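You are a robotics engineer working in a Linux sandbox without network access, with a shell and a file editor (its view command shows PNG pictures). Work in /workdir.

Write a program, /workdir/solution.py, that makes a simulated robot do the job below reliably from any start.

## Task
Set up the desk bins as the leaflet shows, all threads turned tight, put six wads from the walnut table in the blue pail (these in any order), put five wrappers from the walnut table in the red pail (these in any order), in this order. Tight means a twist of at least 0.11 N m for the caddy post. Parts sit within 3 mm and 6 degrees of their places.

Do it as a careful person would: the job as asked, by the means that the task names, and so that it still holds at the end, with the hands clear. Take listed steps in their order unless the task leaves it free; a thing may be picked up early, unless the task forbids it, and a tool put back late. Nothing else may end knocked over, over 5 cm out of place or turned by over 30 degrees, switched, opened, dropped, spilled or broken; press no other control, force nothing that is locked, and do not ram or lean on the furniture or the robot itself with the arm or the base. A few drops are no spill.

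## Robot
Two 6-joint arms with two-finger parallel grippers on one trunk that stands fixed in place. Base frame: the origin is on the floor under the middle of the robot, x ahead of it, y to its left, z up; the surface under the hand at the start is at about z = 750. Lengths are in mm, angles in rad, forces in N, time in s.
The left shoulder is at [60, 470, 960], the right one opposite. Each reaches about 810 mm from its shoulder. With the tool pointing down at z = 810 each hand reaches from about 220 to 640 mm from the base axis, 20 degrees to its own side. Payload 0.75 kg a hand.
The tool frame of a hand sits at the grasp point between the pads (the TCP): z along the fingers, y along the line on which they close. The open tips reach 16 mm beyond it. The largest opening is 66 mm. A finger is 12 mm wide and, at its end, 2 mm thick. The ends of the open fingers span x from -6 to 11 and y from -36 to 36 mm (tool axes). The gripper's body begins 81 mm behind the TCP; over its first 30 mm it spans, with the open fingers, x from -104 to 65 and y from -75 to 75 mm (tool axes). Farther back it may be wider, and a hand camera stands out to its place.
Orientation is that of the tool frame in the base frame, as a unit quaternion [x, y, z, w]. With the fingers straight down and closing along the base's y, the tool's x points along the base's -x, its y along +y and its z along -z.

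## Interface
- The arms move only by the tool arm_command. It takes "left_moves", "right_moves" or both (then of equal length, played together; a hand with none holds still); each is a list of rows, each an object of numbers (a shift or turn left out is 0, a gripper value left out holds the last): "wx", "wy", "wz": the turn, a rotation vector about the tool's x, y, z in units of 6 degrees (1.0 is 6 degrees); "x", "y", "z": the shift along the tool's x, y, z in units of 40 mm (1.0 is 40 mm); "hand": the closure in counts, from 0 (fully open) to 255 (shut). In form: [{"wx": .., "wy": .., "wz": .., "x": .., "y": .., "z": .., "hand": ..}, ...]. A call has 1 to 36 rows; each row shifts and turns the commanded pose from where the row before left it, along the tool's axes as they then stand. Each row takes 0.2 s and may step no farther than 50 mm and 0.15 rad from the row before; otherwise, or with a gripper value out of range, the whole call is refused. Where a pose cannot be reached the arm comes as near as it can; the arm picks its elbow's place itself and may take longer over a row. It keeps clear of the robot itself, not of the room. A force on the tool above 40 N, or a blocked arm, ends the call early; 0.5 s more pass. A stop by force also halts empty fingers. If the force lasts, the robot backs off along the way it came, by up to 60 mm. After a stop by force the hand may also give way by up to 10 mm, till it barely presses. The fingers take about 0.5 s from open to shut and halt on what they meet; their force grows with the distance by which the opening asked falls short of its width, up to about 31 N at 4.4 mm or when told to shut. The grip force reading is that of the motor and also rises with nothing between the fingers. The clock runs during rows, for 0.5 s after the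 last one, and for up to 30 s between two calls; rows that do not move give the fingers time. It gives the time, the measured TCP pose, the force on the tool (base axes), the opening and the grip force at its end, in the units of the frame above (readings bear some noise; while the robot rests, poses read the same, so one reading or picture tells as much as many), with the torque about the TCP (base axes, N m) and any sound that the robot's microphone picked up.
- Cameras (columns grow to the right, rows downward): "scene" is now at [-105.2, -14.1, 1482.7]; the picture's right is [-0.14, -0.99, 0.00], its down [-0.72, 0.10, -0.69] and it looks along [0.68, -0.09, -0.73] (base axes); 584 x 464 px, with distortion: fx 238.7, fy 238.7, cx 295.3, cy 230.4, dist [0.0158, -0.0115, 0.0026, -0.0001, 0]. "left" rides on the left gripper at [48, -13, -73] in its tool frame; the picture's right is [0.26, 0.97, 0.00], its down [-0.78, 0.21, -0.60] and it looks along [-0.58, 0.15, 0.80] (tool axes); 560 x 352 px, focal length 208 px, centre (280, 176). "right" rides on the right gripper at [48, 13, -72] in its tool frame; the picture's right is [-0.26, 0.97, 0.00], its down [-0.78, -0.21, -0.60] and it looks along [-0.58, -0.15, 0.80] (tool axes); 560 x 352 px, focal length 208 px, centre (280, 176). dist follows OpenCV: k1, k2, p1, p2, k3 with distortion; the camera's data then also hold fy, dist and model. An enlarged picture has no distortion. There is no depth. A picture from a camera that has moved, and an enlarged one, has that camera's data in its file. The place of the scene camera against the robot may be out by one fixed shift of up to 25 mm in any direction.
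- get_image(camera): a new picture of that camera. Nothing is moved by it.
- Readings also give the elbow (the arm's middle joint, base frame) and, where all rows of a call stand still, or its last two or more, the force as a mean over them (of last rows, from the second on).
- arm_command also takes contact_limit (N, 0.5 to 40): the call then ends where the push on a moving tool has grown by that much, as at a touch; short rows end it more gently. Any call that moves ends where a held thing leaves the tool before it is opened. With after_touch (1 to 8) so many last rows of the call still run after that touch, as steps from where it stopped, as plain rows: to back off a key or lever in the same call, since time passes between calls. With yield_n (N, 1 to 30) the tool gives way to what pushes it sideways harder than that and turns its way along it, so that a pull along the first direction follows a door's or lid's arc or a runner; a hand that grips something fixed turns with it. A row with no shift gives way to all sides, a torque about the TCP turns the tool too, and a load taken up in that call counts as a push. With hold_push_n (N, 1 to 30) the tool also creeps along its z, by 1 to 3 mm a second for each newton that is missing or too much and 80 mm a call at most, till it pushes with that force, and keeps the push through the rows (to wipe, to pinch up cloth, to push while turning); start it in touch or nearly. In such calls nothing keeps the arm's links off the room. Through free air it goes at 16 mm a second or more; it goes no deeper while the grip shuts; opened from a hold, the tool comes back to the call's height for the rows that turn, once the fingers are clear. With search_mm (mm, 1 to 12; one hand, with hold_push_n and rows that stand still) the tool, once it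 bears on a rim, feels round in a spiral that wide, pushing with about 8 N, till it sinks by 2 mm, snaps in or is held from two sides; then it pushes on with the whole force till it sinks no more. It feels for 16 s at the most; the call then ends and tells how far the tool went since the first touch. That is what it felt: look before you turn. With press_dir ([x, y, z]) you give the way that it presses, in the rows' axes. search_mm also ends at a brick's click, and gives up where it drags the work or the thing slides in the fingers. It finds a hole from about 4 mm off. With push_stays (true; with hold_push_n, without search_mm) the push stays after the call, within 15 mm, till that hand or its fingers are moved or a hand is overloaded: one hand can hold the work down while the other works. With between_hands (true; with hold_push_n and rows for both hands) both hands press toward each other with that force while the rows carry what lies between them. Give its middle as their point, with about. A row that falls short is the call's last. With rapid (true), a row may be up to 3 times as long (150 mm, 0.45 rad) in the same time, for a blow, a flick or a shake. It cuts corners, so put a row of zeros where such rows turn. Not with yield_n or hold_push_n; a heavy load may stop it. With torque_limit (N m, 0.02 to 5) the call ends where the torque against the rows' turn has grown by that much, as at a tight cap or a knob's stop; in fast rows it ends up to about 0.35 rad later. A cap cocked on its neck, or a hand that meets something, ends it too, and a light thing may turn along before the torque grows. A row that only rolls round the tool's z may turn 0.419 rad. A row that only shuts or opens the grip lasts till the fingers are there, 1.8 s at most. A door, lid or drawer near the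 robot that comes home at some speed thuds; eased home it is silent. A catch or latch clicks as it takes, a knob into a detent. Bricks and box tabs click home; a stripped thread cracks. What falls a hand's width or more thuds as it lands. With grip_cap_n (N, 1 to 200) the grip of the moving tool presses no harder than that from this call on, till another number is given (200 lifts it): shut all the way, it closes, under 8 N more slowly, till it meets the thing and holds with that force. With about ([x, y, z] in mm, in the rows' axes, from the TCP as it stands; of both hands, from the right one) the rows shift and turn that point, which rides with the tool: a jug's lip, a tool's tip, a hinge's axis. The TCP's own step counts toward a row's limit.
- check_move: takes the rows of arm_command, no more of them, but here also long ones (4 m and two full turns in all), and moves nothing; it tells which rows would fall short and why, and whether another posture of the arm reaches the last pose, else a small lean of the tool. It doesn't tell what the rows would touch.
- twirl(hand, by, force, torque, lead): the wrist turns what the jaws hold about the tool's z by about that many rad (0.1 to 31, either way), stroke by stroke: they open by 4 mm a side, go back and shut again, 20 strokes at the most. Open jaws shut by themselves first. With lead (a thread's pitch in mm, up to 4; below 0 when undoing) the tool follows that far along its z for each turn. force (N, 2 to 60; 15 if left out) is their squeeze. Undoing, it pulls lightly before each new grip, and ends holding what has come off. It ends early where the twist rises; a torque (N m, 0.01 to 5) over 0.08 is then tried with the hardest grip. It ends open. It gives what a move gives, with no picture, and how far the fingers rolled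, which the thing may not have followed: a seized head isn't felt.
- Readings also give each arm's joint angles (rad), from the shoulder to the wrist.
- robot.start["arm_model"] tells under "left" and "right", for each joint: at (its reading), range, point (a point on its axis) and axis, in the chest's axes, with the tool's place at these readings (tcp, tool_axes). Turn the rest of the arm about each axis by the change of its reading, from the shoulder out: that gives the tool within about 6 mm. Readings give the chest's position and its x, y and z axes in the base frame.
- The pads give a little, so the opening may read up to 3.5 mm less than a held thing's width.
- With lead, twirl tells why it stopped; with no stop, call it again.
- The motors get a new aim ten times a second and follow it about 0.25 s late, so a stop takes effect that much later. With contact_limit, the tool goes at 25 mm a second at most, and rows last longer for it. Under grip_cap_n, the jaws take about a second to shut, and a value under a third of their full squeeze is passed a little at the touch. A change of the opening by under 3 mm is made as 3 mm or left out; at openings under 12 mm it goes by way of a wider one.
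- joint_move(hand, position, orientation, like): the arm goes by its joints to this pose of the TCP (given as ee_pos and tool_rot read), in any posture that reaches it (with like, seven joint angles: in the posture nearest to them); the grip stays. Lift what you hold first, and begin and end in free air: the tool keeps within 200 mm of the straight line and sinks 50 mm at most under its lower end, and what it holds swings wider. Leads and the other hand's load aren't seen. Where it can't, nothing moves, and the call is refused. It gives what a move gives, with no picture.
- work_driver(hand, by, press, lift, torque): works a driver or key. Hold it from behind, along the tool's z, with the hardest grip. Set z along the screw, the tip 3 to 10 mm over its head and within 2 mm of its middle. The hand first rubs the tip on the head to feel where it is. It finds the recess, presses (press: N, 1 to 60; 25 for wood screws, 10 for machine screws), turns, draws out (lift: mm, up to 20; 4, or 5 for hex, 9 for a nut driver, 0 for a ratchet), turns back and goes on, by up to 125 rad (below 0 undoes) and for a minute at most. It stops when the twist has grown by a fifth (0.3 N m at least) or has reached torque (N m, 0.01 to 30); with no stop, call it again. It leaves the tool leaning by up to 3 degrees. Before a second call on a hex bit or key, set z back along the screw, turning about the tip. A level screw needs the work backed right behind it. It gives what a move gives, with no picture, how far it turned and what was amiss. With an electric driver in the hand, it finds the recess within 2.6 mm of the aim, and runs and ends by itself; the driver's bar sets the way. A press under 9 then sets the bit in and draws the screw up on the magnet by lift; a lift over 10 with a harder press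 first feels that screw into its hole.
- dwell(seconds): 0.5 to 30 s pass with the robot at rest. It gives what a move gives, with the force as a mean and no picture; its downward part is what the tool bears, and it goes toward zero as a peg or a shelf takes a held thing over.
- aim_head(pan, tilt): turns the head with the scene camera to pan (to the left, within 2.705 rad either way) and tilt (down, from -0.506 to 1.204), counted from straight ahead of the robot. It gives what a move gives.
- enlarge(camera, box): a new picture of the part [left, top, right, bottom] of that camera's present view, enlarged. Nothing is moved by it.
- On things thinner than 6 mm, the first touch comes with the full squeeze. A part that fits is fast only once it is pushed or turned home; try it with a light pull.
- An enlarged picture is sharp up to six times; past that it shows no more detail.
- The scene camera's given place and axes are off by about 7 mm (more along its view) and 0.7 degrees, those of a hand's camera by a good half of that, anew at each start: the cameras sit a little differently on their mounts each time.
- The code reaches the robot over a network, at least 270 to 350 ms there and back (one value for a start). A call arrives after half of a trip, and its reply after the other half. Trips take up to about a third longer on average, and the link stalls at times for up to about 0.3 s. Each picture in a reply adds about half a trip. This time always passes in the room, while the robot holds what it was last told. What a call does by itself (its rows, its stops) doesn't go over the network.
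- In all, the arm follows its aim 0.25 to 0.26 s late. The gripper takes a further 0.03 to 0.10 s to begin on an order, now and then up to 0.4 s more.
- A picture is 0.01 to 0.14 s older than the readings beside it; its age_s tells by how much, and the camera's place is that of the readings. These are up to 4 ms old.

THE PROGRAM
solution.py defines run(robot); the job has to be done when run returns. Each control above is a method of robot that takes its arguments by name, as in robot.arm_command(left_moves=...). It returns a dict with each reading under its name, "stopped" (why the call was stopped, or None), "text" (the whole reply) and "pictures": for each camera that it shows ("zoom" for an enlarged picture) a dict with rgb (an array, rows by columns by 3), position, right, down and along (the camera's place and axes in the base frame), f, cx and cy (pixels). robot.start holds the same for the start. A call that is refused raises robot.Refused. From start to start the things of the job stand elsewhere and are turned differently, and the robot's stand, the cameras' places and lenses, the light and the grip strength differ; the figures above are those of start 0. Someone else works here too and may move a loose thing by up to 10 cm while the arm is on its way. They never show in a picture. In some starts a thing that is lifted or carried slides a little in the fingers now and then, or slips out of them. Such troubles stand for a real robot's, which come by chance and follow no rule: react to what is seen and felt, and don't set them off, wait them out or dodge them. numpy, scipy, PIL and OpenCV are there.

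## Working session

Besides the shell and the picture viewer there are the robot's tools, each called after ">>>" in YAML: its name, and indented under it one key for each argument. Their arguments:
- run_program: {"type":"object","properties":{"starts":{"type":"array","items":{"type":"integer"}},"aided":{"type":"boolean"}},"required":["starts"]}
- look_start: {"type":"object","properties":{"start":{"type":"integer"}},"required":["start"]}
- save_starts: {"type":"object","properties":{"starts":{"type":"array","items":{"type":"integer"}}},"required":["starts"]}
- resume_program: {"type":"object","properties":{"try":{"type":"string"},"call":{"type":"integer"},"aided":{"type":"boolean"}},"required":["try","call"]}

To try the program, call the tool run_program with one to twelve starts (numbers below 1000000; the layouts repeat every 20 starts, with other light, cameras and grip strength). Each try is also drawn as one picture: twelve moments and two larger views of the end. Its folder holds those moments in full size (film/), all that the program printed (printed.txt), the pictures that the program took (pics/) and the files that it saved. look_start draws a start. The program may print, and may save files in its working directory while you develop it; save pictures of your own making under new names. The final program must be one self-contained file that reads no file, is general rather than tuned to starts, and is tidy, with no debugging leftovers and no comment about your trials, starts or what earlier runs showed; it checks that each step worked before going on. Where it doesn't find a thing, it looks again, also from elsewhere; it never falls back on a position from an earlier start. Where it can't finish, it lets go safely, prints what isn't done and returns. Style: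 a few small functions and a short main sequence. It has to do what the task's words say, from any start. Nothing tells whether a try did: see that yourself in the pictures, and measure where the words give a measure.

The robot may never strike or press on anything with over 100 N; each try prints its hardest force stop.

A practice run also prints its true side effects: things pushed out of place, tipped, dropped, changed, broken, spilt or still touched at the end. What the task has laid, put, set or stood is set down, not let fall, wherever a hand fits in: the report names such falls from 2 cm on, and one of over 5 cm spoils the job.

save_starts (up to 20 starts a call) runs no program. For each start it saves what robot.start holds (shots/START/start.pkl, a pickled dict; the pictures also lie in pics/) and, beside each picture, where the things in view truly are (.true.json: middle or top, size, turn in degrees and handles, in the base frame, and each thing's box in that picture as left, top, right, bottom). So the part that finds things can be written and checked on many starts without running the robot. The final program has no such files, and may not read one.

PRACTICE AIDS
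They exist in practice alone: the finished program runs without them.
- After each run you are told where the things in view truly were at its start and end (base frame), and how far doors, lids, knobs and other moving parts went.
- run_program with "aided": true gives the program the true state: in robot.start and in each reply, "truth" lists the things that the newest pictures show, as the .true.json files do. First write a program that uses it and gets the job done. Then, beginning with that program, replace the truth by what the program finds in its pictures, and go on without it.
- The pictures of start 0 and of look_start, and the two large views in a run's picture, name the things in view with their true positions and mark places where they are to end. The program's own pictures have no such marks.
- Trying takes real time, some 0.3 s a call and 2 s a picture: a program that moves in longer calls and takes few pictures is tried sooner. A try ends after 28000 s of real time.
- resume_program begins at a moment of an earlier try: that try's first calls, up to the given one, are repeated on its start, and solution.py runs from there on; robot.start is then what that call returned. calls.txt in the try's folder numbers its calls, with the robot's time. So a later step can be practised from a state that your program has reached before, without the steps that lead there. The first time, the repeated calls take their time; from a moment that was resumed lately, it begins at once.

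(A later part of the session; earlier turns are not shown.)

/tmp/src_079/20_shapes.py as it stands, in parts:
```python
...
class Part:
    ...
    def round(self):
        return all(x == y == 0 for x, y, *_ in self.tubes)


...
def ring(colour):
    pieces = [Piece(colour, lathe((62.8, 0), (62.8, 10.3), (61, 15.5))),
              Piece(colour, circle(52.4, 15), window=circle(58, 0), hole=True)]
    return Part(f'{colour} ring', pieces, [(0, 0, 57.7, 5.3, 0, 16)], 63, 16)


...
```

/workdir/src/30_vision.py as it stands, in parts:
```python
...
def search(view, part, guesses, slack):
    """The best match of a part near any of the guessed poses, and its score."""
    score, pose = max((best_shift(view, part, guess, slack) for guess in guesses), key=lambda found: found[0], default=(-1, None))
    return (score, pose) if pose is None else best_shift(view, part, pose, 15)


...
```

View /tmp/m.png

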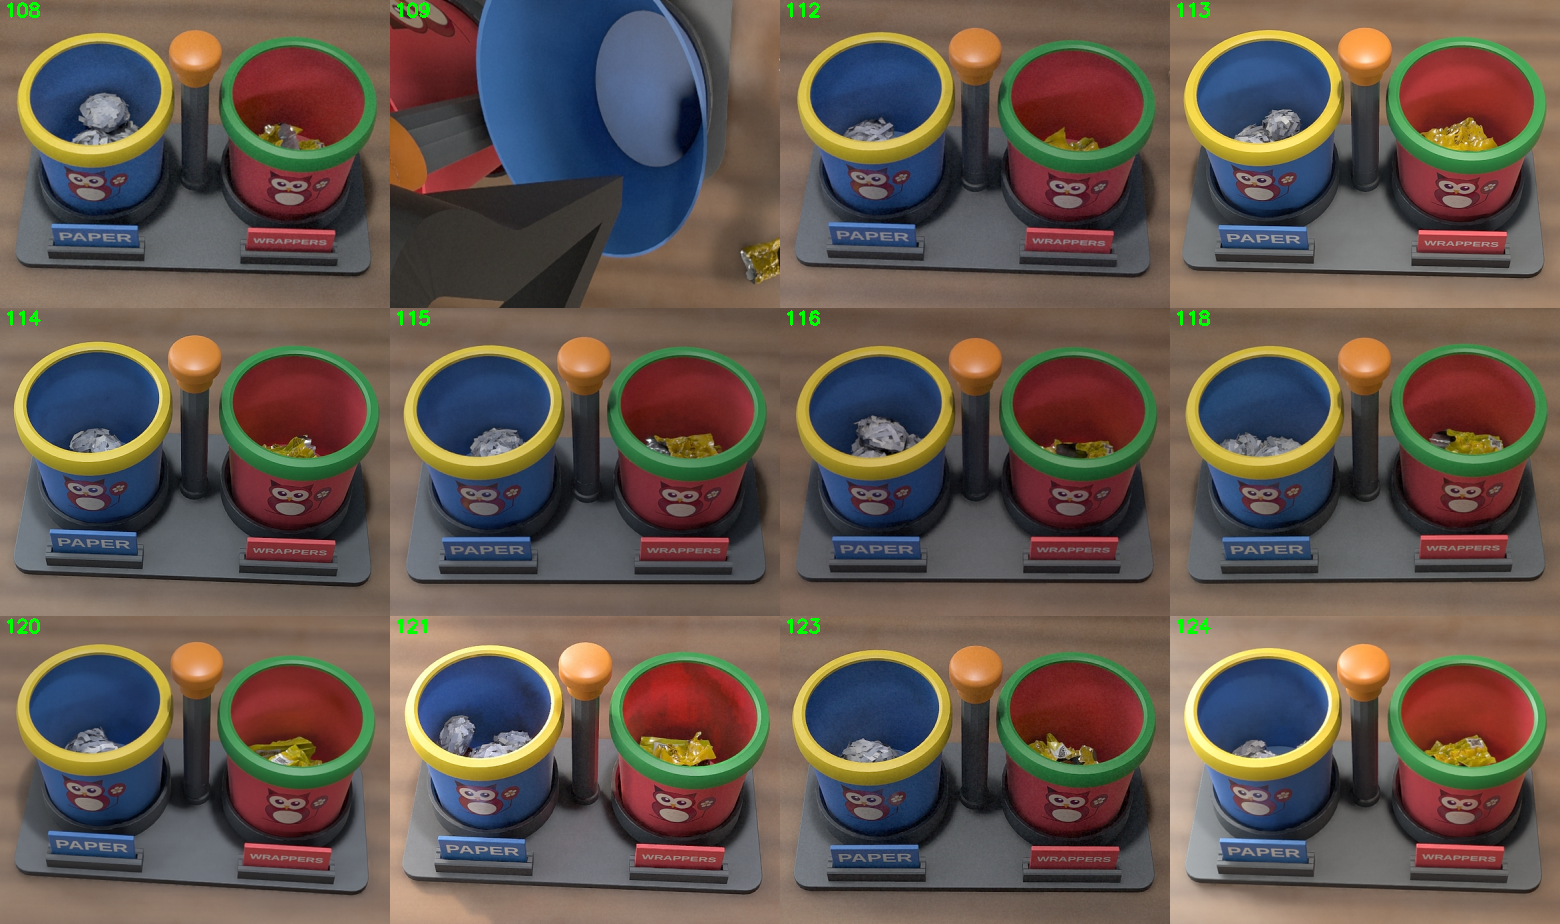

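>>> run_program:
  starts: [119,122,125,126,127,129,130,131,134,137,141,144]
  aided: true

```text
start 119: the program ran to its end; ended at 1519 s after 847 calls; force stops 0; side effects: none; picture: runs/082_start119/film.png
truly, at the start (base frame, mm): bin caddy middle [549.0, -164.0, 765.0], turned -93.0 degrees; blue pail middle [634.0, 78.0, 810.0], turned -163.0 degrees; blue sign middle [446.0, -542.0, 779.0], turned -100.0 degrees; red pail middle [667.0, -406.0, 810.0], turned -78.0 degrees; red sign middle [411.0, -536.0, 779.0], turned -100.0 degrees; caddy post middle [480.0, -548.0, 834.0], turned 80.0 degrees; carrying knob middle [311.0, 253.0, 767.0], turned 12.0 degrees; yellow pail ring middle [719.0, 292.0, 758.0], turned -65.0 degrees; green pail ring middle [665.0, -601.0, 758.0], turned -129.0 degrees; wad middle [353.0, -372.0, 762.0], turned 125.0 degrees; wad middle [346.0, -266.0, 763.0], turned -19.0 degrees; wad middle [338.0, -587.0, 763.0], turned -158.0 degrees; wad middle [490.0, 124.0, 762.0], turned -113.0 degrees; wad middle [415.0, -152.0, 763.0], turned -15.0 degrees; wad middle [545.0, 405.0, 761.0], turned -171.0 degrees; wrapper middle [348.0, -488.0, 760.0], turned 88.0 degrees
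truly, at the end (base frame, mm): bin caddy middle [341.0, -8.0, 765.0], turned -91.0 degrees; blue pail middle [358.0, 71.0, 818.0], turned -91.0 degrees; blue sign middle [282.0, 73.0, 779.0], turned -90.0 degrees; red pail middle [354.0, -87.0, 818.0], turned -92.0 degrees; red sign middle [278.0, -87.0, 779.0], turned -91.0 degrees; caddy post middle [355.0, -8.0, 842.0], turned -1.0 degrees; carrying knob middle [355.0, -8.0, 923.0], turned 41.0 degrees; yellow pail ring middle [358.0, 71.0, 874.0], turned -69.0 degrees; green pail ring middle [354.0, -87.0, 874.0], turned -38.0 degrees; wad middle [359.0, 76.0, 775.0], turned -154.0 degrees; blue pail top [358.0, 71.0, 762.0], turned -91.0 degrees; wad middle [324.0, 67.0, 780.0], turned -77.0 degrees; wad middle [340.0, 101.0, 780.0], turned 29.0 degrees; wad middle [351.0, 62.0, 797.0], turned 108.0 degrees; wad middle [386.0, 89.0, 795.0], turned 148.0 degrees; wrapper middle [363.0, -66.0, 779.0], turned -21.0 degrees
[847] DONE

start 122: the program ran to its end; ended at 1671 s after 962 calls; force stops 0; side effects: none; picture: runs/082_start122/film.png
truly, at the start (base frame, mm): bin caddy middle [536.0, -160.0, 765.0], turned -90.0 degrees; blue pail middle [643.0, 77.0, 810.0], turned 6.0 degrees; blue sign middle [451.0, -562.0, 779.0], turned -86.0 degrees; red pail middle [632.0, -403.0, 810.0], turned -87.0 degrees; red sign middle [416.0, -565.0, 779.0], turned -86.0 degrees; caddy post middle [486.0, -560.0, 834.0], turned 94.0 degrees; carrying knob middle [436.0, 371.0, 767.0], turned 7.0 degrees; yellow pail ring middle [583.0, 230.0, 758.0], turned -84.0 degrees; green pail ring middle [702.0, -593.0, 758.0], turned -126.0 degrees; wad middle [516.0, 385.0, 761.0], turned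 166.0 degrees; wad middle [308.0, -569.0, 762.0], turned 166.0 degrees; wad middle [694.0, -207.0, 763.0], turned 60.0 degrees; wad middle [309.0, 269.0, 762.0], turned 42.0 degrees; wad middle [429.0, 57.0, 763.0], turned 91.0 degrees; wad middle [506.0, -373.0, 763.0], turned -177.0 degrees; wrapper middle [321.0, -173.0, 760.0], turned 150.0 degrees
truly, at the end (base frame, mm): bin caddy middle [343.0, 3.0, 765.0], turned -90.0 degrees; blue pail middle [358.0, 82.0, 818.0], turned -90.0 degrees; blue sign middle [282.0, 83.0, 779.0], turned -90.0 degrees; red pail middle [355.0, -76.0, 818.0], turned -94.0 degrees; red sign middle [282.0, -76.0, 779.0], turned -90.0 degrees; caddy post middle [357.0, 3.0, 842.0], turned -26.0 degrees; carrying knob middle [357.0, 3.0, 923.0], turned -165.0 degrees; yellow pail ring middle [358.0, 82.0, 874.0], turned -115.0 degrees; green pail ring middle [355.0, -76.0, 874.0], turned -59.0 degrees; wad middle [358.0, 84.0, 775.0], turned 162.0 degrees; blue pail top [358.0, 82.0, 762.0], turned -90.0 degrees; wad middle [335.0, 109.0, 778.0], turned 39.0 degrees; wad middle [362.0, 50.0, 773.0], turned -170.0 degrees; wad middle [362.0, 71.0, 797.0], turned 105.0 degrees; wad middle [386.0, 100.0, 779.0], turned -54.0 degrees; wad middle [357.0, 116.0, 800.0], turned 142.0 degrees
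[265] trouble mount knob . : the knob is no longer where it was
[541] trouble mount green ring . : the green ring does not go into its place
[962] DONE

start 125: the program ran to its end; ended at 1619 s after 932 calls; force stops 0; side effects: none; picture: runs/082_start125/film.png
truly, at the start (base frame, mm): bin caddy middle [514.0, 153.0, 765.0], turned -85.0 degrees; blue pail middle [627.0, 412.0, 810.0], turned -114.0 degrees; blue sign middle [378.0, -298.0, 779.0], turned -112.0 degrees; red pail middle [602.0, -98.0, 810.0], turned -178.0 degrees; red sign middle [345.0, -285.0, 779.0], turned -112.0 degrees; caddy post middle [410.0, -311.0, 834.0], turned 68.0 degrees; carrying knob middle [511.0, 458.0, 767.0], turned -2.0 degrees; yellow pail ring middle [669.0, 641.0, 758.0], turned 74.0 degrees; green pail ring middle [730.0, -355.0, 758.0], turned 54.0 degrees; wad middle [424.0, 503.0, 761.0], turned 179.0 degrees; wad middle [683.0, 131.0, 763.0], turned -179.0 degrees; wad middle [301.0, -116.0, 763.0], turned -57.0 degrees; wad middle [409.0, -102.0, 762.0], turned -87.0 degrees; wad middle [374.0, 84.0, 763.0], turned -53.0 degrees; wad middle [280.0, 174.0, 762.0], turned 161.0 degrees; wrapper middle [727.0, -218.0, 760.0], turned 16.0 degrees
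truly, at the end (base frame, mm): bin caddy middle [342.0, 2.0, 765.0], turned -91.0 degrees; blue pail middle [357.0, 81.0, 818.0], turned -90.0 degrees; blue sign middle [283.0, 82.0, 779.0], turned -91.0 degrees; red pail middle [355.0, -79.0, 818.0], turned -94.0 degrees; red sign middle [279.0, -77.0, 779.0], turned -91.0 degrees; caddy post middle [356.0, 1.0, 842.0], turned -28.0 degrees; carrying knob middle [356.0, 1.0, 923.0], turned -93.0 degrees; yellow pail ring middle [357.0, 81.0, 874.0], turned -48.0 degrees; green pail ring middle [355.0, -79.0, 874.0], turned 54.0 degrees; wad middle [334.0, 108.0, 783.0], turned -16.0 degrees; blue pail top [357.0, 81.0, 762.0], turned -90.0 degrees; wad middle [364.0, 79.0, 775.0], turned -160.0 degrees; wad middle [375.0, 111.0, 778.0], turned 154.0 degrees; wad middle [362.0, 91.0, 798.0], turned 146.0 degrees; wad middle [365.0, 49.0, 784.0], turned -143.0 degrees; wrapper middle [349.0, -77.0, 772.0], turned -51.0 degrees
[150] trouble fetch_caddy 1 : the fingers missed the wad
[932] DONE

start 126: the program ran to its end; ended at 1415 s after 797 calls; force stops 0; side effects: none; picture: runs/082_start126/film.png
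truly, at the start (base frame, mm): bin caddy middle [537.0, -57.0, 765.0], turned -89.0 degrees; blue pail middle [599.0, 182.0, 810.0], turned -94.0 degrees; blue sign middle [424.0, -507.0, 779.0], turned -109.0 degrees; red pail middle [665.0, -346.0, 810.0], turned -93.0 degrees; red sign middle [391.0, -495.0, 779.0], turned -109.0 degrees; caddy post middle [458.0, -518.0, 834.0], turned 71.0 degrees; carrying knob middle [568.0, 295.0, 767.0], turned 88.0 degrees; yellow pail ring middle [615.0, 453.0, 758.0], turned 149.0 degrees; green pail ring middle [673.0, -549.0, 758.0], turned -168.0 degrees; wad middle [673.0, -130.0, 762.0], turned 105.0 degrees; blue pail top [599.0, 182.0, 754.0], turned -94.0 degrees; wad middle [409.0, -277.0, 762.0], turned -145.0 degrees; wad middle [305.0, -287.0, 763.0], turned 164.0 degrees; wad middle [346.0, 339.0, 763.0], turned -81.0 degrees; wad middle [272.0, 10.0, 761.0], turned 76.0 degrees; wad middle [320.0, -168.0, 763.0], turned 167.0 degrees
truly, at the end (base frame, mm): bin caddy middle [344.0, 0.0, 765.0], turned -91.0 degrees; blue pail middle [358.0, 81.0, 818.0], turned -89.0 degrees; blue sign middle [284.0, 81.0, 779.0], turned -91.0 degrees; red pail middle [355.0, -80.0, 818.0], turned -90.0 degrees; red sign middle [282.0, -78.0, 779.0], turned -91.0 degrees; caddy post middle [358.0, -1.0, 842.0], turned 70.0 degrees; carrying knob middle [358.0, -1.0, 923.0], turned 27.0 degrees; yellow pail ring middle [358.0, 81.0, 874.0], turned 63.0 degrees; green pail ring middle [355.0, -80.0, 874.0], turned -75.0 degrees; wad middle [352.0, 87.0, 773.0], turned 148.0 degrees; blue pail top [358.0, 81.0, 762.0], turned -89.0 degrees; wad middle [367.0, 112.0, 778.0], turned -29.0 degrees; wad middle [351.0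, 53.0, 778.0], turned -141.0 degrees; wad middle [388.0, 79.0, 779.0], turned -86.0 degrees; wad middle [363.0, 84.0, 799.0], turned 84.0 degrees; wrapper middle [330.0, -84.0, 778.0], turned 101.0 degrees
[110] trouble fetch_caddy 1 : the wrapper has slipped out of the fingers
[797] DONE

start 127: the program ran to its end; ended at 1627 s after 909 calls; force stops 0; side effects: none; picture: runs/082_start127/film.png
truly, at the start (base frame, mm): bin caddy middle [610.0, -118.0, 765.0], turned -90.0 degrees; blue pail middle [613.0, 124.0, 810.0], turned -83.0 degrees; blue sign middle [416.0, -510.0, 779.0], turned -65.0 degrees; red pail middle [559.0, -351.0, 810.0], turned 179.0 degrees; red sign middle [384.0, -525.0, 779.0], turned -65.0 degrees; caddy post middle [448.0, -496.0, 834.0], turned 115.0 degrees; carrying knob middle [292.0, -17.0, 767.0], turned 162.0 degrees; yellow pail ring middle [744.0, 297.0, 758.0], turned 163.0 degrees; green pail ring middle [685.0, -541.0, 758.0], turned 146.0 degrees; wad middle [371.0, 25.0, 763.0], turned 140.0 degrees; wad middle [422.0, 138.0, 763.0], turned -146.0 degrees; wad middle [310.0, -293.0, 763.0], turned 75.0 degrees; wad middle [392.0, 293.0, 762.0], turned -84.0 degrees; wad middle [489.0, 64.0, 761.0], turned -12.0 degrees; wad middle [439.0, -302.0, 762.0], turned -151.0 degrees; wrapper middle [459.0, -159.0, 760.0], turned -77.0 degrees
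truly, at the end (base frame, mm): bin caddy middle [349.0, -4.0, 765.0], turned -92.0 degrees; blue pail middle [366.0, 75.0, 818.0], turned -90.0 degrees; blue sign middle [292.0, 78.0, 779.0], turned -92.0 degrees; red pail middle [360.0, -85.0, 818.0], turned -90.0 degrees; red sign middle [284.0, -81.0, 779.0], turned -93.0 degrees; caddy post middle [363.0, -4.0, 842.0], turned -36.0 degrees; carrying knob middle [363.0, -4.0, 923.0], turned -155.0 degrees; yellow pail ring middle [366.0, 75.0, 874.0], turned 163.0 degrees; green pail ring middle [360.0, -85.0, 874.0], turned -125.0 degrees; wad middle [341.0, 55.0, 783.0], turned 5.0 degrees; blue pail top [366.0, 75.0, 762.0], turned -90.0 degrees; wad middle [348.0, 97.0, 778.0], turned -103.0 degrees; wad middle [377.0, 90.0, 773.0], turned -92.0 degrees; wad middle [371.0, 60.0, 804.0], turned -158.0 degrees; wad middle [373.0, 40.0, 781.0], turned -150.0 degrees; wad middle [398.0, 62.0, 782.0], turned -72.0 degrees
[909] DONE

start 129: the program ran to its end; ended at 1711 s after 958 calls; force stops 0; side effects: none; picture: runs/082_start129/film.png
truly, at the start (base frame, mm): bin caddy middle [536.0, -60.0, 765.0], turned -90.0 degrees; blue pail middle [635.0, 189.0, 810.0], turned -104.0 degrees; blue sign middle [433.0, -468.0, 779.0], turned -95.0 degrees; red pail middle [517.0, -298.0, 810.0], turned -180.0 degrees; red sign middle [398.0, -465.0, 779.0], turned -95.0 degrees; caddy post middle [468.0, -471.0, 834.0], turned 85.0 degrees; carrying knob middle [425.0, 330.0, 767.0], turned -28.0 degrees; yellow pail ring middle [674.0, 392.0, 758.0], turned 171.0 degrees; green pail ring middle [719.0, -498.0, 758.0], turned -17.0 degrees; wad middle [419.0, -94.0, 763.0],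 turned -126.0 degrees; wad middle [299.0, 84.0, 761.0], turned 179.0 degrees; wad middle [252.0, -340.0, 763.0], turned 121.0 degrees; wad middle [481.0, -569.0, 762.0], turned -80.0 degrees; wad middle [316.0, -4.0, 762.0], turned -74.0 degrees; wad middle [412.0, 20.0, 763.0], turned -158.0 degrees; wrapper middle [384.0, -199.0, 760.0], turned 1.0 degrees
truly, at the end (base frame, mm): bin caddy middle [355.0, -1.0, 765.0], turned -96.0 degrees; blue pail middle [379.0, 76.0, 818.0], turned -96.0 degrees; blue sign middle [302.0, 84.0, 779.0], turned -95.0 degrees; red pail middle [359.0, -83.0, 818.0], turned -97.0 degrees; red sign middle [286.0, -73.0, 779.0], turned -96.0 degrees; caddy post middle [369.0, -2.0, 842.0], turned 140.0 degrees; carrying knob middle [369.0, -2.0, 923.0], turned -154.0 degrees; yellow pail ring middle [379.0, 76.0, 874.0], turned 106.0 degrees; green pail ring middle [359.0, -83.0, 874.0], turned 65.0 degrees; wad middle [366.0, 106.0, 775.0], turned -153.0 degrees; blue pail top [379.0, 76.0, 762.0], turned -96.0 degrees; wad middle [348.0, 77.0, 781.0], turned 174.0 degrees; wad middle [399.0, 95.0, 782.0], turned -141.0 degrees; wad middle [381.0, 66.0, 775.0], turned 42.0 degrees; wad middle [371.0, 65.0, 798.0], turned 27.0 degrees; wad middle [368.0, 100.0, 801.0], turned 69.0 degrees
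[764] trouble bin_piece wad blue pail : no further wad is to be had
[810] trouble bin_strays wad blue pail : the wad is no longer where it was
[826] trouble bin_strays wad blue pail : the wad is no longer where it was
[958] DONE

start 130: the program ran to its end; ended at 1731 s after 1030 calls; force stops 0; side effects: none; picture: runs/082_start130/film.png
truly, at the start (base frame, mm): bin caddy middle [569.0, -34.0, 765.0], turned -84.0 degrees; blue pail middle [620.0, 235.0, 810.0], turned 38.0 degrees; blue sign middle [350.0, -390.0, 779.0], turned -75.0 degrees; red pail middle [603.0, -286.0, 810.0], turned -87.0 degrees; red sign middle [316.0, -399.0, 779.0], turned -75.0 degrees; caddy post middle [384.0, -381.0, 834.0], turned 105.0 degrees; carrying knob middle [294.0, 416.0, 767.0], turned -42.0 degrees; yellow pail ring middle [690.0, 447.0, 758.0], turned 16.0 degrees; green pail ring middle [594.0, -465.0, 758.0], turned -36.0 degrees; wad middle [484.0, 176.0, 762.0], turned 36.0 degrees; wad middle [354.0, -129.0, 763.0], turned 28.0 degrees; wad middle [440.0, -117.0, 763.0], turned -72.0 degrees; wad middle [374.0, 73.0, 763.0], turned 152.0 degrees; wad middle [293.0, 68.0, 762.0], turned -62.0 degrees; wad middle [327.0, 335.0, 761.0], turned 158.0 degrees; wrapper middle [470.0, -275.0, 760.0], turned 2.0 degrees
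truly, at the end (base frame, mm): bin caddy middle [344.0, 2.0, 765.0], turned -93.0 degrees; blue pail middle [363.0, 81.0, 818.0], turned -94.0 degrees; blue sign middle [287.0, 84.0, 779.0], turned -93.0 degrees; red pail middle [353.0, -80.0, 818.0], turned -93.0 degrees; red sign middle [280.0, -74.0, 779.0], turned -93.0 degrees; caddy post middle [358.0, 2.0, 842.0], turned 73.0 degrees; carrying knob middle [358.0, 2.0, 923.0], turned -14.0 degrees; yellow pail ring middle [363.0, 81.0, 874.0], turned -45.0 degrees; green pail ring middle [353.0, -80.0, 874.0], turned 52.0 degrees; wad middle [375.0, 53.0, 783.0], turned -67.0 degrees; blue pail top [363.0, 81.0, 762.0], turned -94.0 degrees; wad middle [392.0, 93.0, 778.0], turned 129.0 degrees; wad middle [363.0, 91.0, 798.0], turned 169.0 degrees; wad middle [363.0, 80.0, 775.0], turned 143.0 degrees; wad middle [341.0, 57.0, 783.0], turned -103.0 degrees; wad middle [336.0, 103.0, 778.0], turned -121.0 degrees
[571] trouble mount yellow ring . : the fingers missed the yellow ring
[921] trouble bin_piece wrapper red pail : the wrapper has slipped out of the fingers
[1030] DONE

start 131: the program ran to its end; ended at 1632 s after 940 calls; force stops 1, the hardest at 40 N; side effects: none; picture: runs/082_start131/film.png
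truly, at the start (base frame, mm): bin caddy middle [597.0, -102.0, 765.0], turned -102.0 degrees; blue pail middle [662.0, 147.0, 810.0], turned -92.0 degrees; blue sign middle [492.0, -552.0, 779.0], turned -91.0 degrees; red pail middle [748.0, -345.0, 810.0], turned 3.0 degrees; red sign middle [457.0, -551.0, 779.0], turned -91.0 degrees; caddy post middle [527.0, -553.0, 834.0], turned 89.0 degrees; carrying knob middle [491.0, 274.0, 767.0], turned 58.0 degrees; yellow pail ring middle [736.0, 311.0, 758.0], turned 7.0 degrees; green pail ring middle [720.0, -522.0, 758.0], turned 152.0 degrees; wad middle [487.0, -441.0, 763.0], turned -136.0 degrees; wad middle [458.0, -199.0, 762.0], turned -91.0 degrees; wad middle [481.0, 124.0, 761.0], turned -79.0 degrees; wad middle [278.0, -391.0, 763.0], turned -36.0 degrees; wad middle [423.0, -305.0, 762.0], turned -68.0 degrees; wad middle [324.0, 41.0, 763.0], turned 61.0 degrees; wrapper middle [385.0, -423.0, 760.0], turned 162.0 degrees
truly, at the end (base frame, mm): bin caddy middle [332.0, -6.0, 765.0], turned -94.0 degrees; blue pail middle [351.0, 72.0, 818.0], turned -93.0 degrees; blue sign middle [277.0, 78.0, 779.0], turned -94.0 degrees; red pail middle [341.0, -86.0, 818.0], turned -95.0 degrees; red sign middle [265.0, -81.0, 779.0], turned -95.0 degrees; caddy post middle [346.0, -7.0, 842.0], turned 100.0 degrees; carrying knob middle [346.0, -7.0, 923.0], turned 23.0 degrees; yellow pail ring middle [351.0, 72.0, 874.0], turned -27.0 degrees; green pail ring middle [341.0, -86.0, 874.0], turned -116.0 degrees; wad middle [344.0, 42.0, 779.0], turned 18.0 degrees; blue pail top [351.0, 72.0, 762.0], turned -93.0 degrees; wad middle [349.0, 75.0, 773.0], turned -35.0 degrees; wad middle [380.0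, 85.0, 778.0], turned 117.0 degrees; wad middle [342.0, 106.0, 781.0], turned 8.0 degrees; wad middle [356.0, 79.0, 799.0], turned 106.0 degrees; wrapper middle [310.0, -68.0, 786.0], turned -24.0 degrees
[183] trouble fetch_caddy 1 : the wrapper has slipped out of the fingers
[208] trouble fetch_caddy 1 : the wrapper has slipped out of the fingers
[940] DONE

start 134: the program ran to its end; ended at 1601 s after 920 calls; force stops 0; side effects: none; picture: runs/082_start134/film.png
truly, at the start (base frame, mm): bin caddy middle [573.0, 38.0, 765.0], turned -92.0 degrees; blue pail middle [645.0, 327.0, 810.0], turned 91.0 degrees; blue sign middle [438.0, -366.0, 779.0], turned -84.0 degrees; red pail middle [560.0, -215.0, 810.0], turned -4.0 degrees; red sign middle [403.0, -370.0, 779.0], turned -84.0 degrees; caddy post middle [473.0, -362.0, 834.0], turned 96.0 degrees; carrying knob middle [351.0, 572.0, 767.0], turned 28.0 degrees; yellow pail ring middle [600.0, 507.0, 758.0], turned 136.0 degrees; green pail ring middle [776.0, -394.0, 758.0], turned -101.0 degrees; wad middle [300.0, 153.0, 763.0], turned -23.0 degrees; wad middle [591.0, -398.0, 763.0], turned 127.0 degrees; wad middle [424.0, -92.0, 763.0], turned -6.0 degrees; wad middle [416.0, -221.0, 762.0], turned 161.0 degrees; wad middle [418.0, 202.0, 762.0], turned 58.0 degrees; wad middle [403.0, 474.0, 761.0], turned -167.0 degrees; wrapper middle [353.0, 360.0, 760.0], turned -68.0 degrees
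truly, at the end (base frame, mm): bin caddy middle [341.0, -3.0, 765.0], turned -90.0 degrees; blue pail middle [354.0, 79.0, 818.0], turned -90.0 degrees; blue sign middle [281.0, 76.0, 779.0], turned -90.0 degrees; red pail middle [354.0, -85.0, 818.0], turned -89.0 degrees; red sign middle [281.0, -83.0, 779.0], turned -90.0 degrees; caddy post middle [355.0, -3.0, 842.0], turned -104.0 degrees; carrying knob middle [355.0, -3.0, 923.0], turned -122.0 degrees; yellow pail ring middle [354.0, 79.0, 874.0], turned 79.0 degrees; green pail ring middle [354.0, -85.0, 874.0], turned -12.0 degrees; wad middle [352.0, 44.0, 778.0], turned -3.0 degrees; blue pail top [354.0, 79.0, 762.0], turned -90.0 degrees; wad middle [336.0, 101.0, 782.0], turned -31.0 degrees; wad middle [374.0, 106.0, 778.0], turned 137.0 degrees; wad middle [351.0, 77.0, 773.0], turned -145.0 degrees; wad middle [383.0, 70.0, 782.0], turned -137.0 degrees; wad middle [356.0, 74.0, 800.0], turned -122.0 degrees
[920] DONE

start 137: the program ran to its end; ended at 1158 s after 734 calls; force stops 0; side effects: bins blue ring is still touched; picture: runs/082_start137/film.png
truly, at the start (base frame, mm): bin caddy middle [499.0, 137.0, 765.0], turned -75.0 degrees; blue pail middle [595.0, 380.0, 810.0], turned -86.0 degrees; blue sign middle [477.0, -309.0, 779.0], turned -101.0 degrees; red pail middle [595.0, -105.0, 810.0], turned -90.0 degrees; red sign middle [442.0, -302.0, 779.0], turned -101.0 degrees; caddy post middle [511.0, -315.0, 834.0], turned 79.0 degrees; carrying knob middle [439.0, 532.0, 767.0], turned 95.0 degrees; yellow pail ring middle [553.0, 655.0, 758.0], turned 162.0 degrees; green pail ring middle [620.0, -258.0, 758.0], turned -91.0 degrees; wad middle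 [477.0, -402.0, 763.0], turned -172.0 degrees; wad middle [422.0, -160.0, 762.0], turned 4.0 degrees; wad middle [376.0, -280.0, 763.0], turned 178.0 degrees; wad middle [559.0, 518.0, 762.0], turned 61.0 degrees; wad middle [360.0, 429.0, 763.0], turned -124.0 degrees; wrapper middle [442.0, 410.0, 760.0], turned -102.0 degrees; wrapper middle [299.0, 102.0, 760.0], turned -12.0 degrees
truly, at the end (base frame, mm): bin caddy middle [343.0, -7.0, 765.0], turned -92.0 degrees; blue pail middle [360.0, 75.0, 818.0], turned -90.0 degrees; blue sign middle [474.0, -309.0, 779.0], turned -102.0 degrees; red pail middle [355.0, -87.0, 818.0], turned -91.0 degrees; red sign middle [440.0, -302.0, 779.0], turned -102.0 degrees; caddy post middle [357.0, -7.0, 842.0], turned -107.0 degrees; carrying knob middle [357.0, -7.0, 923.0], turned 34.0 degrees; yellow pail ring middle [360.0, 236.0, 811.0], turned 116.0 degrees; green pail ring middle [620.0, -258.0, 758.0], turned -91.0 degrees; wad middle [504.0, -178.0, 762.0], turned 48.0 degrees; blue pail top [360.0, 75.0, 762.0], turned -90.0 degrees; wad middle [477.0, -402.0, 763.0], turned -172.0 degrees; wad middle [735.0, 432.0, 761.0], turned -47.0 degrees; wad middle [376.0, -280.0, 763.0], turned 178.0 degrees; wad middle [559.0, 518.0, 762.0], turned 61.0 degrees; wad middle [360.0, 429.0, 763.0], turned -124.0 degrees
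[118] trouble fetch_caddy 1 : the fingers missed the caddy
[442] trouble mount yellow ring . : the yellow ring does not go into its place
[455] trouble in recover: the yellow ring is not seen in the hand
[524] trouble mount yellow ring . : the yellow ring does not go into its place
[597] trouble mount yellow ring . : the yellow ring does not go into its place
[640] trouble mount yellow ring . : the yellow ring is not seen in the hand
[653] trouble in recover: the yellow ring is not seen in the hand
[667] trouble in recover: the yellow ring is not seen in the hand
[680] trouble in recover: the yellow ring is not seen in the hand
[693] trouble in recover: the yellow ring is not seen in the hand
[706] trouble in recover: the yellow ring is not seen in the hand
[720] trouble in recover: the yellow ring is not seen in the hand
[734] trouble in recover: the yellow ring is not seen in the hand
[734] FAILED attempt Trouble(Trouble('the yellow ring is not seen in the hand'))

start 141: the program ran to its end; ended at 1647 s after 951 calls; force stops 0; side effects: none; picture: runs/082_start141/film.png
truly, at the start (base frame, mm): bin caddy middle [630.0, -91.0, 765.0], turned -87.0 degrees; blue pail middle [647.0, 147.0, 810.0], turned 8.0 degrees; blue sign middle [504.0, -569.0, 779.0], turned -84.0 degrees; red pail middle [660.0, -368.0, 810.0], turned 101.0 degrees; red sign middle [470.0, -573.0, 779.0], turned -84.0 degrees; caddy post middle [539.0, -565.0, 834.0], turned 96.0 degrees; carrying knob middle [424.0, 258.0, 767.0], turned 85.0 degrees; yellow pail ring middle [739.0, 331.0, 758.0], turned -157.0 degrees; green pail ring middle [767.0, -543.0, 758.0], turned 145.0 degrees; wad middle [474.0, -65.0, 763.0], turned -36.0 degrees; blue pail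 top [647.0, 147.0, 754.0], turned 8.0 degrees; wad middle [375.0, -2.0, 763.0], turned 25.0 degrees; wad middle [491.0, -144.0, 762.0], turned 149.0 degrees; wad middle [420.0, 357.0, 761.0], turned -63.0 degrees; wad middle [477.0, -444.0, 763.0], turned -166.0 degrees; wad middle [393.0, -548.0, 762.0], turned 8.0 degrees
truly, at the end (base frame, mm): bin caddy middle [335.0, -7.0, 765.0], turned -92.0 degrees; blue pail middle [352.0, 72.0, 818.0], turned -92.0 degrees; blue sign middle [276.0, 74.0, 779.0], turned -92.0 degrees; red pail middle [348.0, -86.0, 818.0], turned -90.0 degrees; red sign middle [271.0, -84.0, 779.0], turned -92.0 degrees; caddy post middle [349.0, -7.0, 842.0], turned -120.0 degrees; carrying knob middle [349.0, -7.0, 923.0], turned -7.0 degrees; yellow pail ring middle [352.0, 72.0, 874.0], turned -158.0 degrees; green pail ring middle [348.0, -86.0, 874.0], turned 170.0 degrees; wad middle [385.0, 82.0, 779.0], turned -76.0 degrees; blue pail top [352.0, 72.0, 762.0], turned -92.0 degrees; wad middle [351.0, 73.0, 775.0], turned 161.0 degrees; wad middle [374.0, 45.0, 781.0], turned -158.0 degrees; wad middle [359.0, 92.0, 796.0], turned 125.0 degrees; wrapper middle [356.0, -81.0, 772.0], turned 32.0 degrees; red pail top [348.0, -86.0, 762.0], turned -90.0 degrees
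[141] trouble fetch_caddy 1 : the wrapper has slipped out of the fingers
[951] DONE

start 144: the program ran to its end; ended at 1651 s after 964 calls; force stops 0; side effects: none; picture: runs/082_start144/film.png
truly, at the start (base frame, mm): bin caddy middle [576.0, -62.0, 765.0], turned 78.0 degrees; blue pail middle [616.0, 179.0, 810.0], turned -95.0 degrees; blue sign middle [469.0, -429.0, 779.0], turned -90.0 degrees; red pail middle [603.0, -310.0, 810.0], turned -94.0 degrees; red sign middle [434.0, -429.0, 779.0], turned -90.0 degrees; caddy post middle [504.0, -429.0, 834.0], turned 90.0 degrees; carrying knob middle [520.0, 459.0, 767.0], turned 32.0 degrees; yellow pail ring middle [763.0, 373.0, 758.0], turned -18.0 degrees; green pail ring middle [718.0, -512.0, 758.0], turned 29.0 degrees; wad middle [495.0, 191.0, 762.0], turned -63.0 degrees; blue pail top [616.0, 179.0, 754.0], turned -95.0 degrees; wad middle [411.0, -18.0, 761.0], turned 5.0 degrees; wad middle [346.0, -344.0, 762.0], turned -51.0 degrees; wad middle [265.0, -23.0, 763.0], turned -37.0 degrees; wad middle [388.0, 165.0, 763.0], turned -158.0 degrees; wad middle [466.0, -323.0, 763.0], turned 141.0 degrees
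truly, at the end (base frame, mm): bin caddy middle [340.0, -10.0, 765.0], turned -91.0 degrees; blue pail middle [355.0, 68.0, 818.0], turned -91.0 degrees; blue sign middle [281.0, 70.0, 779.0], turned -91.0 degrees; red pail middle [353.0, -92.0, 818.0], turned -90.0 degrees; red sign middle [278.0, -90.0, 779.0], turned -91.0 degrees; caddy post middle [354.0, -10.0, 842.0], turned 174.0 degrees; carrying knob middle [354.0, -10.0, 923.0], turned -59.0 degrees; yellow pail ring middle [355.0, 68.0, 874.0], turned -18.0 degrees; green pail ring middle [353.0, -92.0, 874.0], turned 114.0 degrees; wad middle [386.0, 58.0, 778.0], turned 76.0 degrees; blue pail top [355.0, 68.0, 762.0], turned -91.0 degrees; wad middle [357.0, 65.0, 797.0], turned -148.0 degrees; wad middle [349.0, 71.0, 773.0], turned -26.0 degrees; wad middle [340.0, 41.0, 777.0], turned 151.0 degrees; wad middle [376.0, 93.0, 781.0], turned 131.0 degrees; wrapper middle [365.0, -109.0, 788.0], turned -88.0 degrees
[29] trouble calibrate_arms 4 60 : the left arm was stopped: out of reach
[964] DONE
```

```bash
cd /workdir && sed -n '/^def lay_ring/,/^def slot_sign/p' src/80_steps.py; sed -n '/^def stand_in/,/^def shift_grip/p' src/80_steps.py; W=150 dev/tr.sh 082_start137 394 456 b | grep -v "weigh\|trim\|fit caddy\|fit .*sign" | head -48
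```

```text
def lay_ring(bench, ring):
    arm, places = arm_to_mount(bench, ring), any_way_round(seat(bench, ring))
    pick_for(bench, ring, GRIPS['ring'], arm, places)
    hook_in(bench, arm, best_place(bench, arm, places), 12, (0, -6))
    let_go(bench, arm)


def press_ring(bench, ring):
    """The open fingers go into the ring as a cone, so that they push it straight down."""
    arm = arm_to_mount(bench, ring)
    tools = seat(bench, ring) @ from_above(all_round(0, -3)[:12], UPRIGHT)
    angles = arm.angles_for(tools)
    gaps = bench.room(dict.fromkeys((ring, BLUE_PAIL, RED_PAIL))).clearance(arm, angles, 66, enough=15)
    tool = tools[np.argmax(gaps / 15 + np.minimum(leeway(angles), 0.3) - 0.05 * abs(angles[:, 5] - arm.angles[5]))]
    arm.grip(66)
    travel(bench, arm, arm.angles_for(tool @ slide(z=-45)))
    examine(bench, arm, ring)
    tool = bench.poses[ring] @ inverse(seat(bench, ring)) @ tool
    arm.snapped = False
    arm.go(tool, 6)
    snapped = snap_home(arm, tool)
    arm.grip(45)
    arm.go(tool @ slide(z=-50))
    if not snapped:
        raise Trouble(f'the {ring.name} does not snap home')


def slot_sign(bench, sign):
def stand_in(bench, arm, places, mouth, enter=put_in):
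    """Puts the load in its seat and lets go once it is seen to be down."""
    place = enter(bench, arm, best_place(bench, arm, places), mouth)
    push_down(arm, place, 1, 0)
    if not is_down(bench, arm, place, 9):
        lift_off(bench, arm, place, mouth + 8)
        raise Trouble(f'the {arm.load.name} does not go all the way down')
    let_go(bench, arm)


def shift_grip(arm):
[398] > hook_in left <[355.1 82.4 866. ] y-60.3 t0.0> 12 (0,-6)
[398] > put_in left <[355.1 82.4 874.8] y-60.0 t8.0> 12
[401] fit yellow ring <[356.9 95.3 899.6] y-60.1 t7.4> d [ 0.5 0.3 -0.4 0.3 -0.5 0. ] share 0.51 TRUE [358, 93, 912] y103 t11
[401] fit yellow ring <[358.5 96.4 905.3] y-59.8 t10.7> d [ 1.8 0.4 6.1 -3. -0.2 0. ] share 1.00 TRUE [358, 93, 912] y103 t11
[401] fit yellow ring <[358.5 96.4 905.4] y-61.7 t10.7> d [ 5.7 0.3 5.4 -3.2 -12.3 -0. ] share 1.00 TRUE [358, 93, 912] y103 t11
[401] fit yellow ring <[358.5 96.4 905.3] y-57.9 t10.7> d [-2.3 0.4 6. -3.1 12. 0. ] share 0.99 TRUE [358, 93, 912] y103 t11
[401] fit yellow ring <[356.7 95.8 904.9] y-63.6 t11.3> d [ 8. -0.5 3.2 -4.1 -22.9 0. ] share 0.69 TRUE [358, 93, 912] y103 t11
[401] fit yellow ring <[358.5 96.4 905.3] y-55.8 t10.7> d [-6.5 0.3 5. -3.7 25.2 0. ] share 0.99 TRUE [358, 93, 912] y103 t11
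[405] fit blue pail <[355.4 81.1 758. ] y-90.3 t0.0> d [ 0.4 -1.3 0. 0. 0. -0. ] share 0.76 TRUE [354, 76, 818] y-91 t0
[411] fit yellow ring <[357.7 81.9 888.3] y-59.7 t9.5> d [ 0.3 1.2 1.2 -1. 0.1 0. ] share 0.98 TRUE [357, 79, 895] y103 t10
[411] is_down yellow ring False 15.3<10.5 [ 2.3 0.9 13.6 -1.5 -0.5 0.2] w 8.6
[415] fit yellow ring <[355.6 94.5 901.5] y-59.8 t8.3> d [ 0.5 1.1 0.4 -0.4 -0.1 0. ] share 0.99 TRUE [355, 91, 908] y103 t8
[419] fit blue pail <[356. 80.3 758. ] y-90.3 t0.0> d [ 0.9 -2. 0. 0. 0. -0. ] share 0.75 TRUE [355, 75, 818] y-91 t0
[426] fit yellow ring <[355.9 81.7 888.6] y-59.7 t9.5> d [ 0.6 1.1 0.9 -1.1 0. -0. ] share 0.99 TRUE [355, 78, 896] y103 t10
[426] is_down yellow ring False 15.5<10.5 [ 1.1 1.4 13.8 -1.5 -0.3 0.3] w 8.6
[430] fit yellow ring <[355.3 94.6 902.6] y-59.8 t8.1> d [ 0.6 1.5 0.2 -0.4 0.1 -0. ] share 0.99 TRUE [355, 91, 910] y103 t8
[434] fit blue pail <[356.6 79.6 758. ] y-90.4 t0.0> d [ 1.3 -2.6 0. 0. 0. -0. ] share 0.72 TRUE [356, 75, 818] y-91 t0
[440] fit yellow ring <[359.1 81.3 888.9] y-60.0 t9.5> d [ 0.3 0.9 1.1 -1.2 -0.1 0. ] share 0.98 TRUE [358, 78, 896] y103 t10
[440] is_down yellow ring False 15.9<10.5 [ 1.2 1.7 14.1 -1.5 -0.5 0. ] w 8.6
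[442] ! put_in the yellow ring does not go into its place
[442] ! hook_in the yellow ring does not go into its place
[442] ## trouble mount yellow ring . : the yellow ring does not go into its place
[442] checkpoint trouble 442
[442] > recover
[448] > put_aside left
[452] > set_down left <[478. 605. 750.] y90.0 t0.0>
[455] fit yellow ring <[481.5 605.1 780.8] y89.6 t0.2> d [2.1 0.6 4.1 0.2 0. 0. ] share 0.24 TRUE [484, 597, 806] y-107 t22
[455] fit yellow ring <[480.2 605.6 798.2] y91.3 t21.1> d [ 1. 0.1 22.3 18. -11.1 -0. ] share 0.63 TRUE [484, 597, 806] y-107 t22
[455] fit yellow ring <[480.4 605.5 798.1] y90.5 t21.0> d [-0.4 1. 22.1 23.9 -0.8 -0. ] share 0.64 TRUE [484, 597, 806] y-107 t22
[455] fit yellow ring <[480.3 605.5 798.1] y92.0 t21.0> d [ 2.7 -0.9 21.9 11.5 -21.7 0. ] share 0.63 TRUE [484, 597, 806] y-107 t22
[455] fit yellow ring <[481.1 605.7 798. ] y89.7 t21.5> d [-1.3 2. 21.4 30.7 9.5 -0. ] share 0.67 TRUE [484, 597, 806] y-107 t22
[455] fit yellow ring <[479.9 605.7 798.6] y93.0 t21.4> d [ 3.8 -1.7 21.7 5.5 -32.8 0. ] share 0.61 TRUE [484, 597, 806] y-107 t22
[455] ! set_down the yellow ring is not seen in the hand
[455] ! put_aside the yellow ring is not seen in the hand
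[455] ## trouble in recover: the yellow ring is not seen in the hand
[455] ! recover the yellow ring is not seen in the hand
[455] > recover
```

```bash
cd /workdir && cat > /tmp/rg.py <<'EOF'
import re,glob,os,numpy as np
np.set_printoptions(precision=1,suppress=True,linewidth=200)
num=r'\s*([-\d.]+)\s+([-\d.]+)\s+([-\d.]+)\s*'
R=[]
for d in sorted(sum((glob.glob(f'runs/{k}_start*') for k in ('071','072','079','081','082')),[])):
    pail=ring=hand=air=None
    for l in open(d+'/trace.txt'):
        m=re.search(r'fit (\w+) (pail|ring) <\['+num+r'\].*share ([\d.]+) TRUE \[(-?\d+), (-?\d+), (-?\d+)\]',l)
        if m:
            v=np.array([float(m[k]) for k in (3,4,5,7,8,9,6)])
            if m[2]=='pail': pail=v;air=ring
            else: ring=v
        m=re.search(r'arm_c . .*p=\['+num,l)
        if m: hand=np.array([float(m[k]) for k in (1,2)])
        m=re.search(r'\[(\d+)\]\s+is_down (\w+) ring (\w+) ([-\d.]+)',l)
        if m and pail is not None:
            u=hand-ring[3:5];u/=np.linalg.norm(u);B=np.array([u,[-u[1],u[0]]])
            bias=(pail[:2]-pail[3:5])-(air[:2]-air[3:5])
            R.append((os.path.basename(d),int(m[1]),m[2],m[3]=='True',float(m[4]),B@(ring[3:5]-pail[3:5]),bias,pail[6],u,B@bias))
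for col in ('yellow','green'):
    S=[r for r in R if r[2]==col];ok=np.array([r[3] for r in S])
    print(col,len(S),'ok',ok.sum(),'bias mean',np.mean([r[6] for r in S],0),'sd',np.std([r[6] for r in S],0),'share',np.mean([r[7] for r in S]).round(2),'ok offset',np.mean([r[5] for r in S if r[3]],0),np.std([r[5] for r in S if r[3]],0))
for r in R:
    if not r[3]: print(r[0],r[1],r[2],r[4],'off',r[5],'bias',r[6],'in hand frame',r[9],'share',r[7],'u',r[8])
import collections
for a in range(-4,6):
    S=[r for r in R if round(r[5][0])==a]
    if S: print(a,len(S),sum(r[3] for r in S),np.mean([r[4] for r in S]).round(1),end=' | ')
EOF
python3 /tmp/rg.py; grep -n "^def pail\|^def ring" -A9 src/20_shapes.py | cut -c1-170; grep -n "^SEARCH\|^TIP" src/80_steps.py
```

```text
yellow 74 ok 54 bias mean [0.9 0.7] sd [6.8 1. ] share 0.77 ok offset [1.3 0.4] [1.  1.3]
green 63 ok 54 bias mean [ 0.2 -0.7] sd [1.3 0.6] share 0.89 ok offset [ 1.2 -0.5] [1. 1.]
071_start85 456 yellow 12.8 off [ 0.9 -2.9] bias [0.  1.6] in hand frame [1.5 0.5] share 0.88 u [0.3 1. ]
071_start85 470 yellow 12.9 off [-0.9 -0.3] bias [-0.3  0.6] in hand frame [0.5 0.5] share 0.85 u [0.3 0.9]
072_start87 554 yellow 12.5 off [-1.2 -0.8] bias [-0.5  1.2] in hand frame [1.3 0.3] share 0.81 u [-0.2  1. ]
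079_start106 406 yellow 13.3 off [1.3 3.4] bias [-1.7  1.7] in hand frame [0.4 2.4] share 0.76 u [0.6 0.8]
079_start106 419 yellow 12.3 off [0.3 1.4] bias [-1.7  1.2] in hand frame [0.1 2.1] share 0.85 u [0.5 0.8]
079_start117 359 yellow 16.2 off [ 0.7 -3.5] bias [-0.5  0.4] in hand frame [-0.1  0.6] share 0.74 u [0.7 0.7]
079_start117 373 yellow 15.3 off [ 2.8 -4.2] bias [0.3 0.7] in hand frame [0.7 0.3] share 0.67 u [0.7 0.7]
081_start121 1764 green 14.7 off [-2.7  1.7] bias [ 0.6 -0.3] in hand frame [-0.2  0.7] share 0.91 u [-0.6 -0.8]
081_start121 1779 green 15.9 off [-2.2 -0.5] bias [-0.4 -0.2] in hand frame [ 0.4 -0.2] share 0.88 u [-0.6 -0.8]
081_start121 1793 green 15.6 off [-2.8  0.3] bias [-0.4 -1.4] in hand frame [1.3 0.6] share 0.89 u [-0.6 -0.8]
081_start121 1838 green 17.2 off [-3.2  4. ] bias [ 3.7 -1.2] in hand frame [-0.7  3.8] share 0.72 u [-0.5 -0.9]
082_start122 513 green 17.3 off [-0.7 -0.7] bias [ 0.8 -0.2] in hand frame [-0.4  0.7] share 0.87 u [-0.7 -0.7]
082_start122 526 green 16.2 off [-2.2 -0.6] bias [-1.  -0.8] in hand frame [ 1.3 -0.2] share 0.98 u [-0.7 -0.7]
082_start122 539 green 15.0 off [-3.5  0.8] bias [-0.3 -0.3] in hand frame [ 0.4 -0. ] share 0.76 u [-0.7 -0.7]
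082_start122 581 green 14.2 off [2.2 2. ] bias [-1.1 -0.3] in hand frame [-0.6 -1. ] share 0.89 u [ 0.7 -0.7]
082_start122 594 green 13.3 off [1.5 1.3] bias [-0.6  0.3] in hand frame [-0.6 -0.2] share 0.96 u [ 0.7 -0.7]
082_start130 600 yellow 14.0 off [0. 0.] bias [-1.6  0.5] in hand frame [-0.1  1.7] share 0.82 u [0.4 0.9]
082_start130 614 yellow 12.7 off [0. 0.] bias [-0.1  1.1] in hand frame [1.  0.5] share 0.79 u [0.4 0.9]
082_start131 491 yellow 11.8 off [-0.3  0.9] bias [-2.8  1.3] in hand frame [0.3 3.1] share 0.83 u [0.3 0.9]
082_start131 504 yellow 11.9 off [-0.9 -0.3] bias [-2.6  0.9] in hand frame [0.  2.8] share 0.8 u [0.3 0.9]
082_start137 411 yellow 15.3 off [ 3.1 -2.9] bias [0.9 1.7] in hand frame [ 1.7 -0.8] share 0.76 u [0. 1.]
082_start137 426 yellow 15.5 off [3.  0.1] bias [0.4 1.8] in hand frame [ 1.8 -0.3] share 0.75 u [0. 1.]
082_start137 440 yellow 15.9 off [ 3.1 -1.8] bias [0.3 1. ] in hand frame [ 1.  -0.2] share 0.72 u [0.1 1. ]
082_start137 496 yellow 17.2 off [-1.1 -2.8] bias [1.  1.4] in hand frame [ 0.9 -1.4] share 0.89 u [-0.4  0.9]
082_start137 509 yellow 17.6 off [-1.7 -1.5] bias [1.  0.6] in hand frame [ 0.2 -1.2] share 0.61 u [-0.4  0.9]
082_start137 522 yellow 14.6 off [ 1.5 -1.7] bias [1.  0.8] in hand frame [ 0.4 -1.2] share 0.88 u [-0.4  0.9]
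082_start137 565 yellow 14.4 off [2.9 1.2] bias [0.8 1.7] in hand frame [ 1.7 -0.7] share 0.73 u [0.1 1. ]
082_start137 579 yellow 15.3 off [ 5.1 -0.7] bias [0.  0.5] in hand frame [0.5 0. ] share 0.81 u [0.1 1. ]
082_start137 595 yellow 17.2 off [ 2.3 -4.9] bias [0.7 1.4] in hand frame [ 1.4 -0.6] share 0.82 u [0.1 1. ]
-4 1 0 15.0 | -3 3 0 15.8 | -2 3 0 16.6 | -1 10 5 10.2 | 0 25 21 7.2 | 1 46 41 7.0 | 2 29 27 6.4 | 3 19 14 8.1 | 5 1 0 15.3 | 79:def pail(colour):
80-    tubes = [(0, 0, 50.5, 2, 0, 45), (0, 0, 53.5, 2, 45, 85), (0, 0, 56.2, 1.8, 85, 120)]
81-    return Part(f'{colour} pail', [Piece(colour, lathe((46, 0), (49, 2.7), (58, 120)))], tubes, 58, 120)
82-
83-
84:def ring(colour):
85-    pieces = [Piece(colour, lathe((62.8, 0), (62.8, 10.3), (61, 15.5))),
86-              Piece(colour, circle(52.4, 15), window=circle(58, 0), hole=True)]
87-    return Part(f'{colour} ring', pieces, [(0, 0, 57.7, 5.3, 0, 16)], 63, 16)
88-
89-
90-def sign(colour):
91-    return Part(f'{colour} sign', [Piece(colour, block((-34.8, 34.8), (-2, 2), (0, 41.8)))],
92-                [(x, 0, 0, 2, 0, 42) for x in np.linspace(-33, 33, 9)], 35, 42, 22, tuple(np.arange(-180, 0, 10) * DEG))
93-
3:SEARCH = np.array([(0, 0), (-1.3, 0), (1.3, 0), (0, -1.5), (0, 1.5), (0, 0)])
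```

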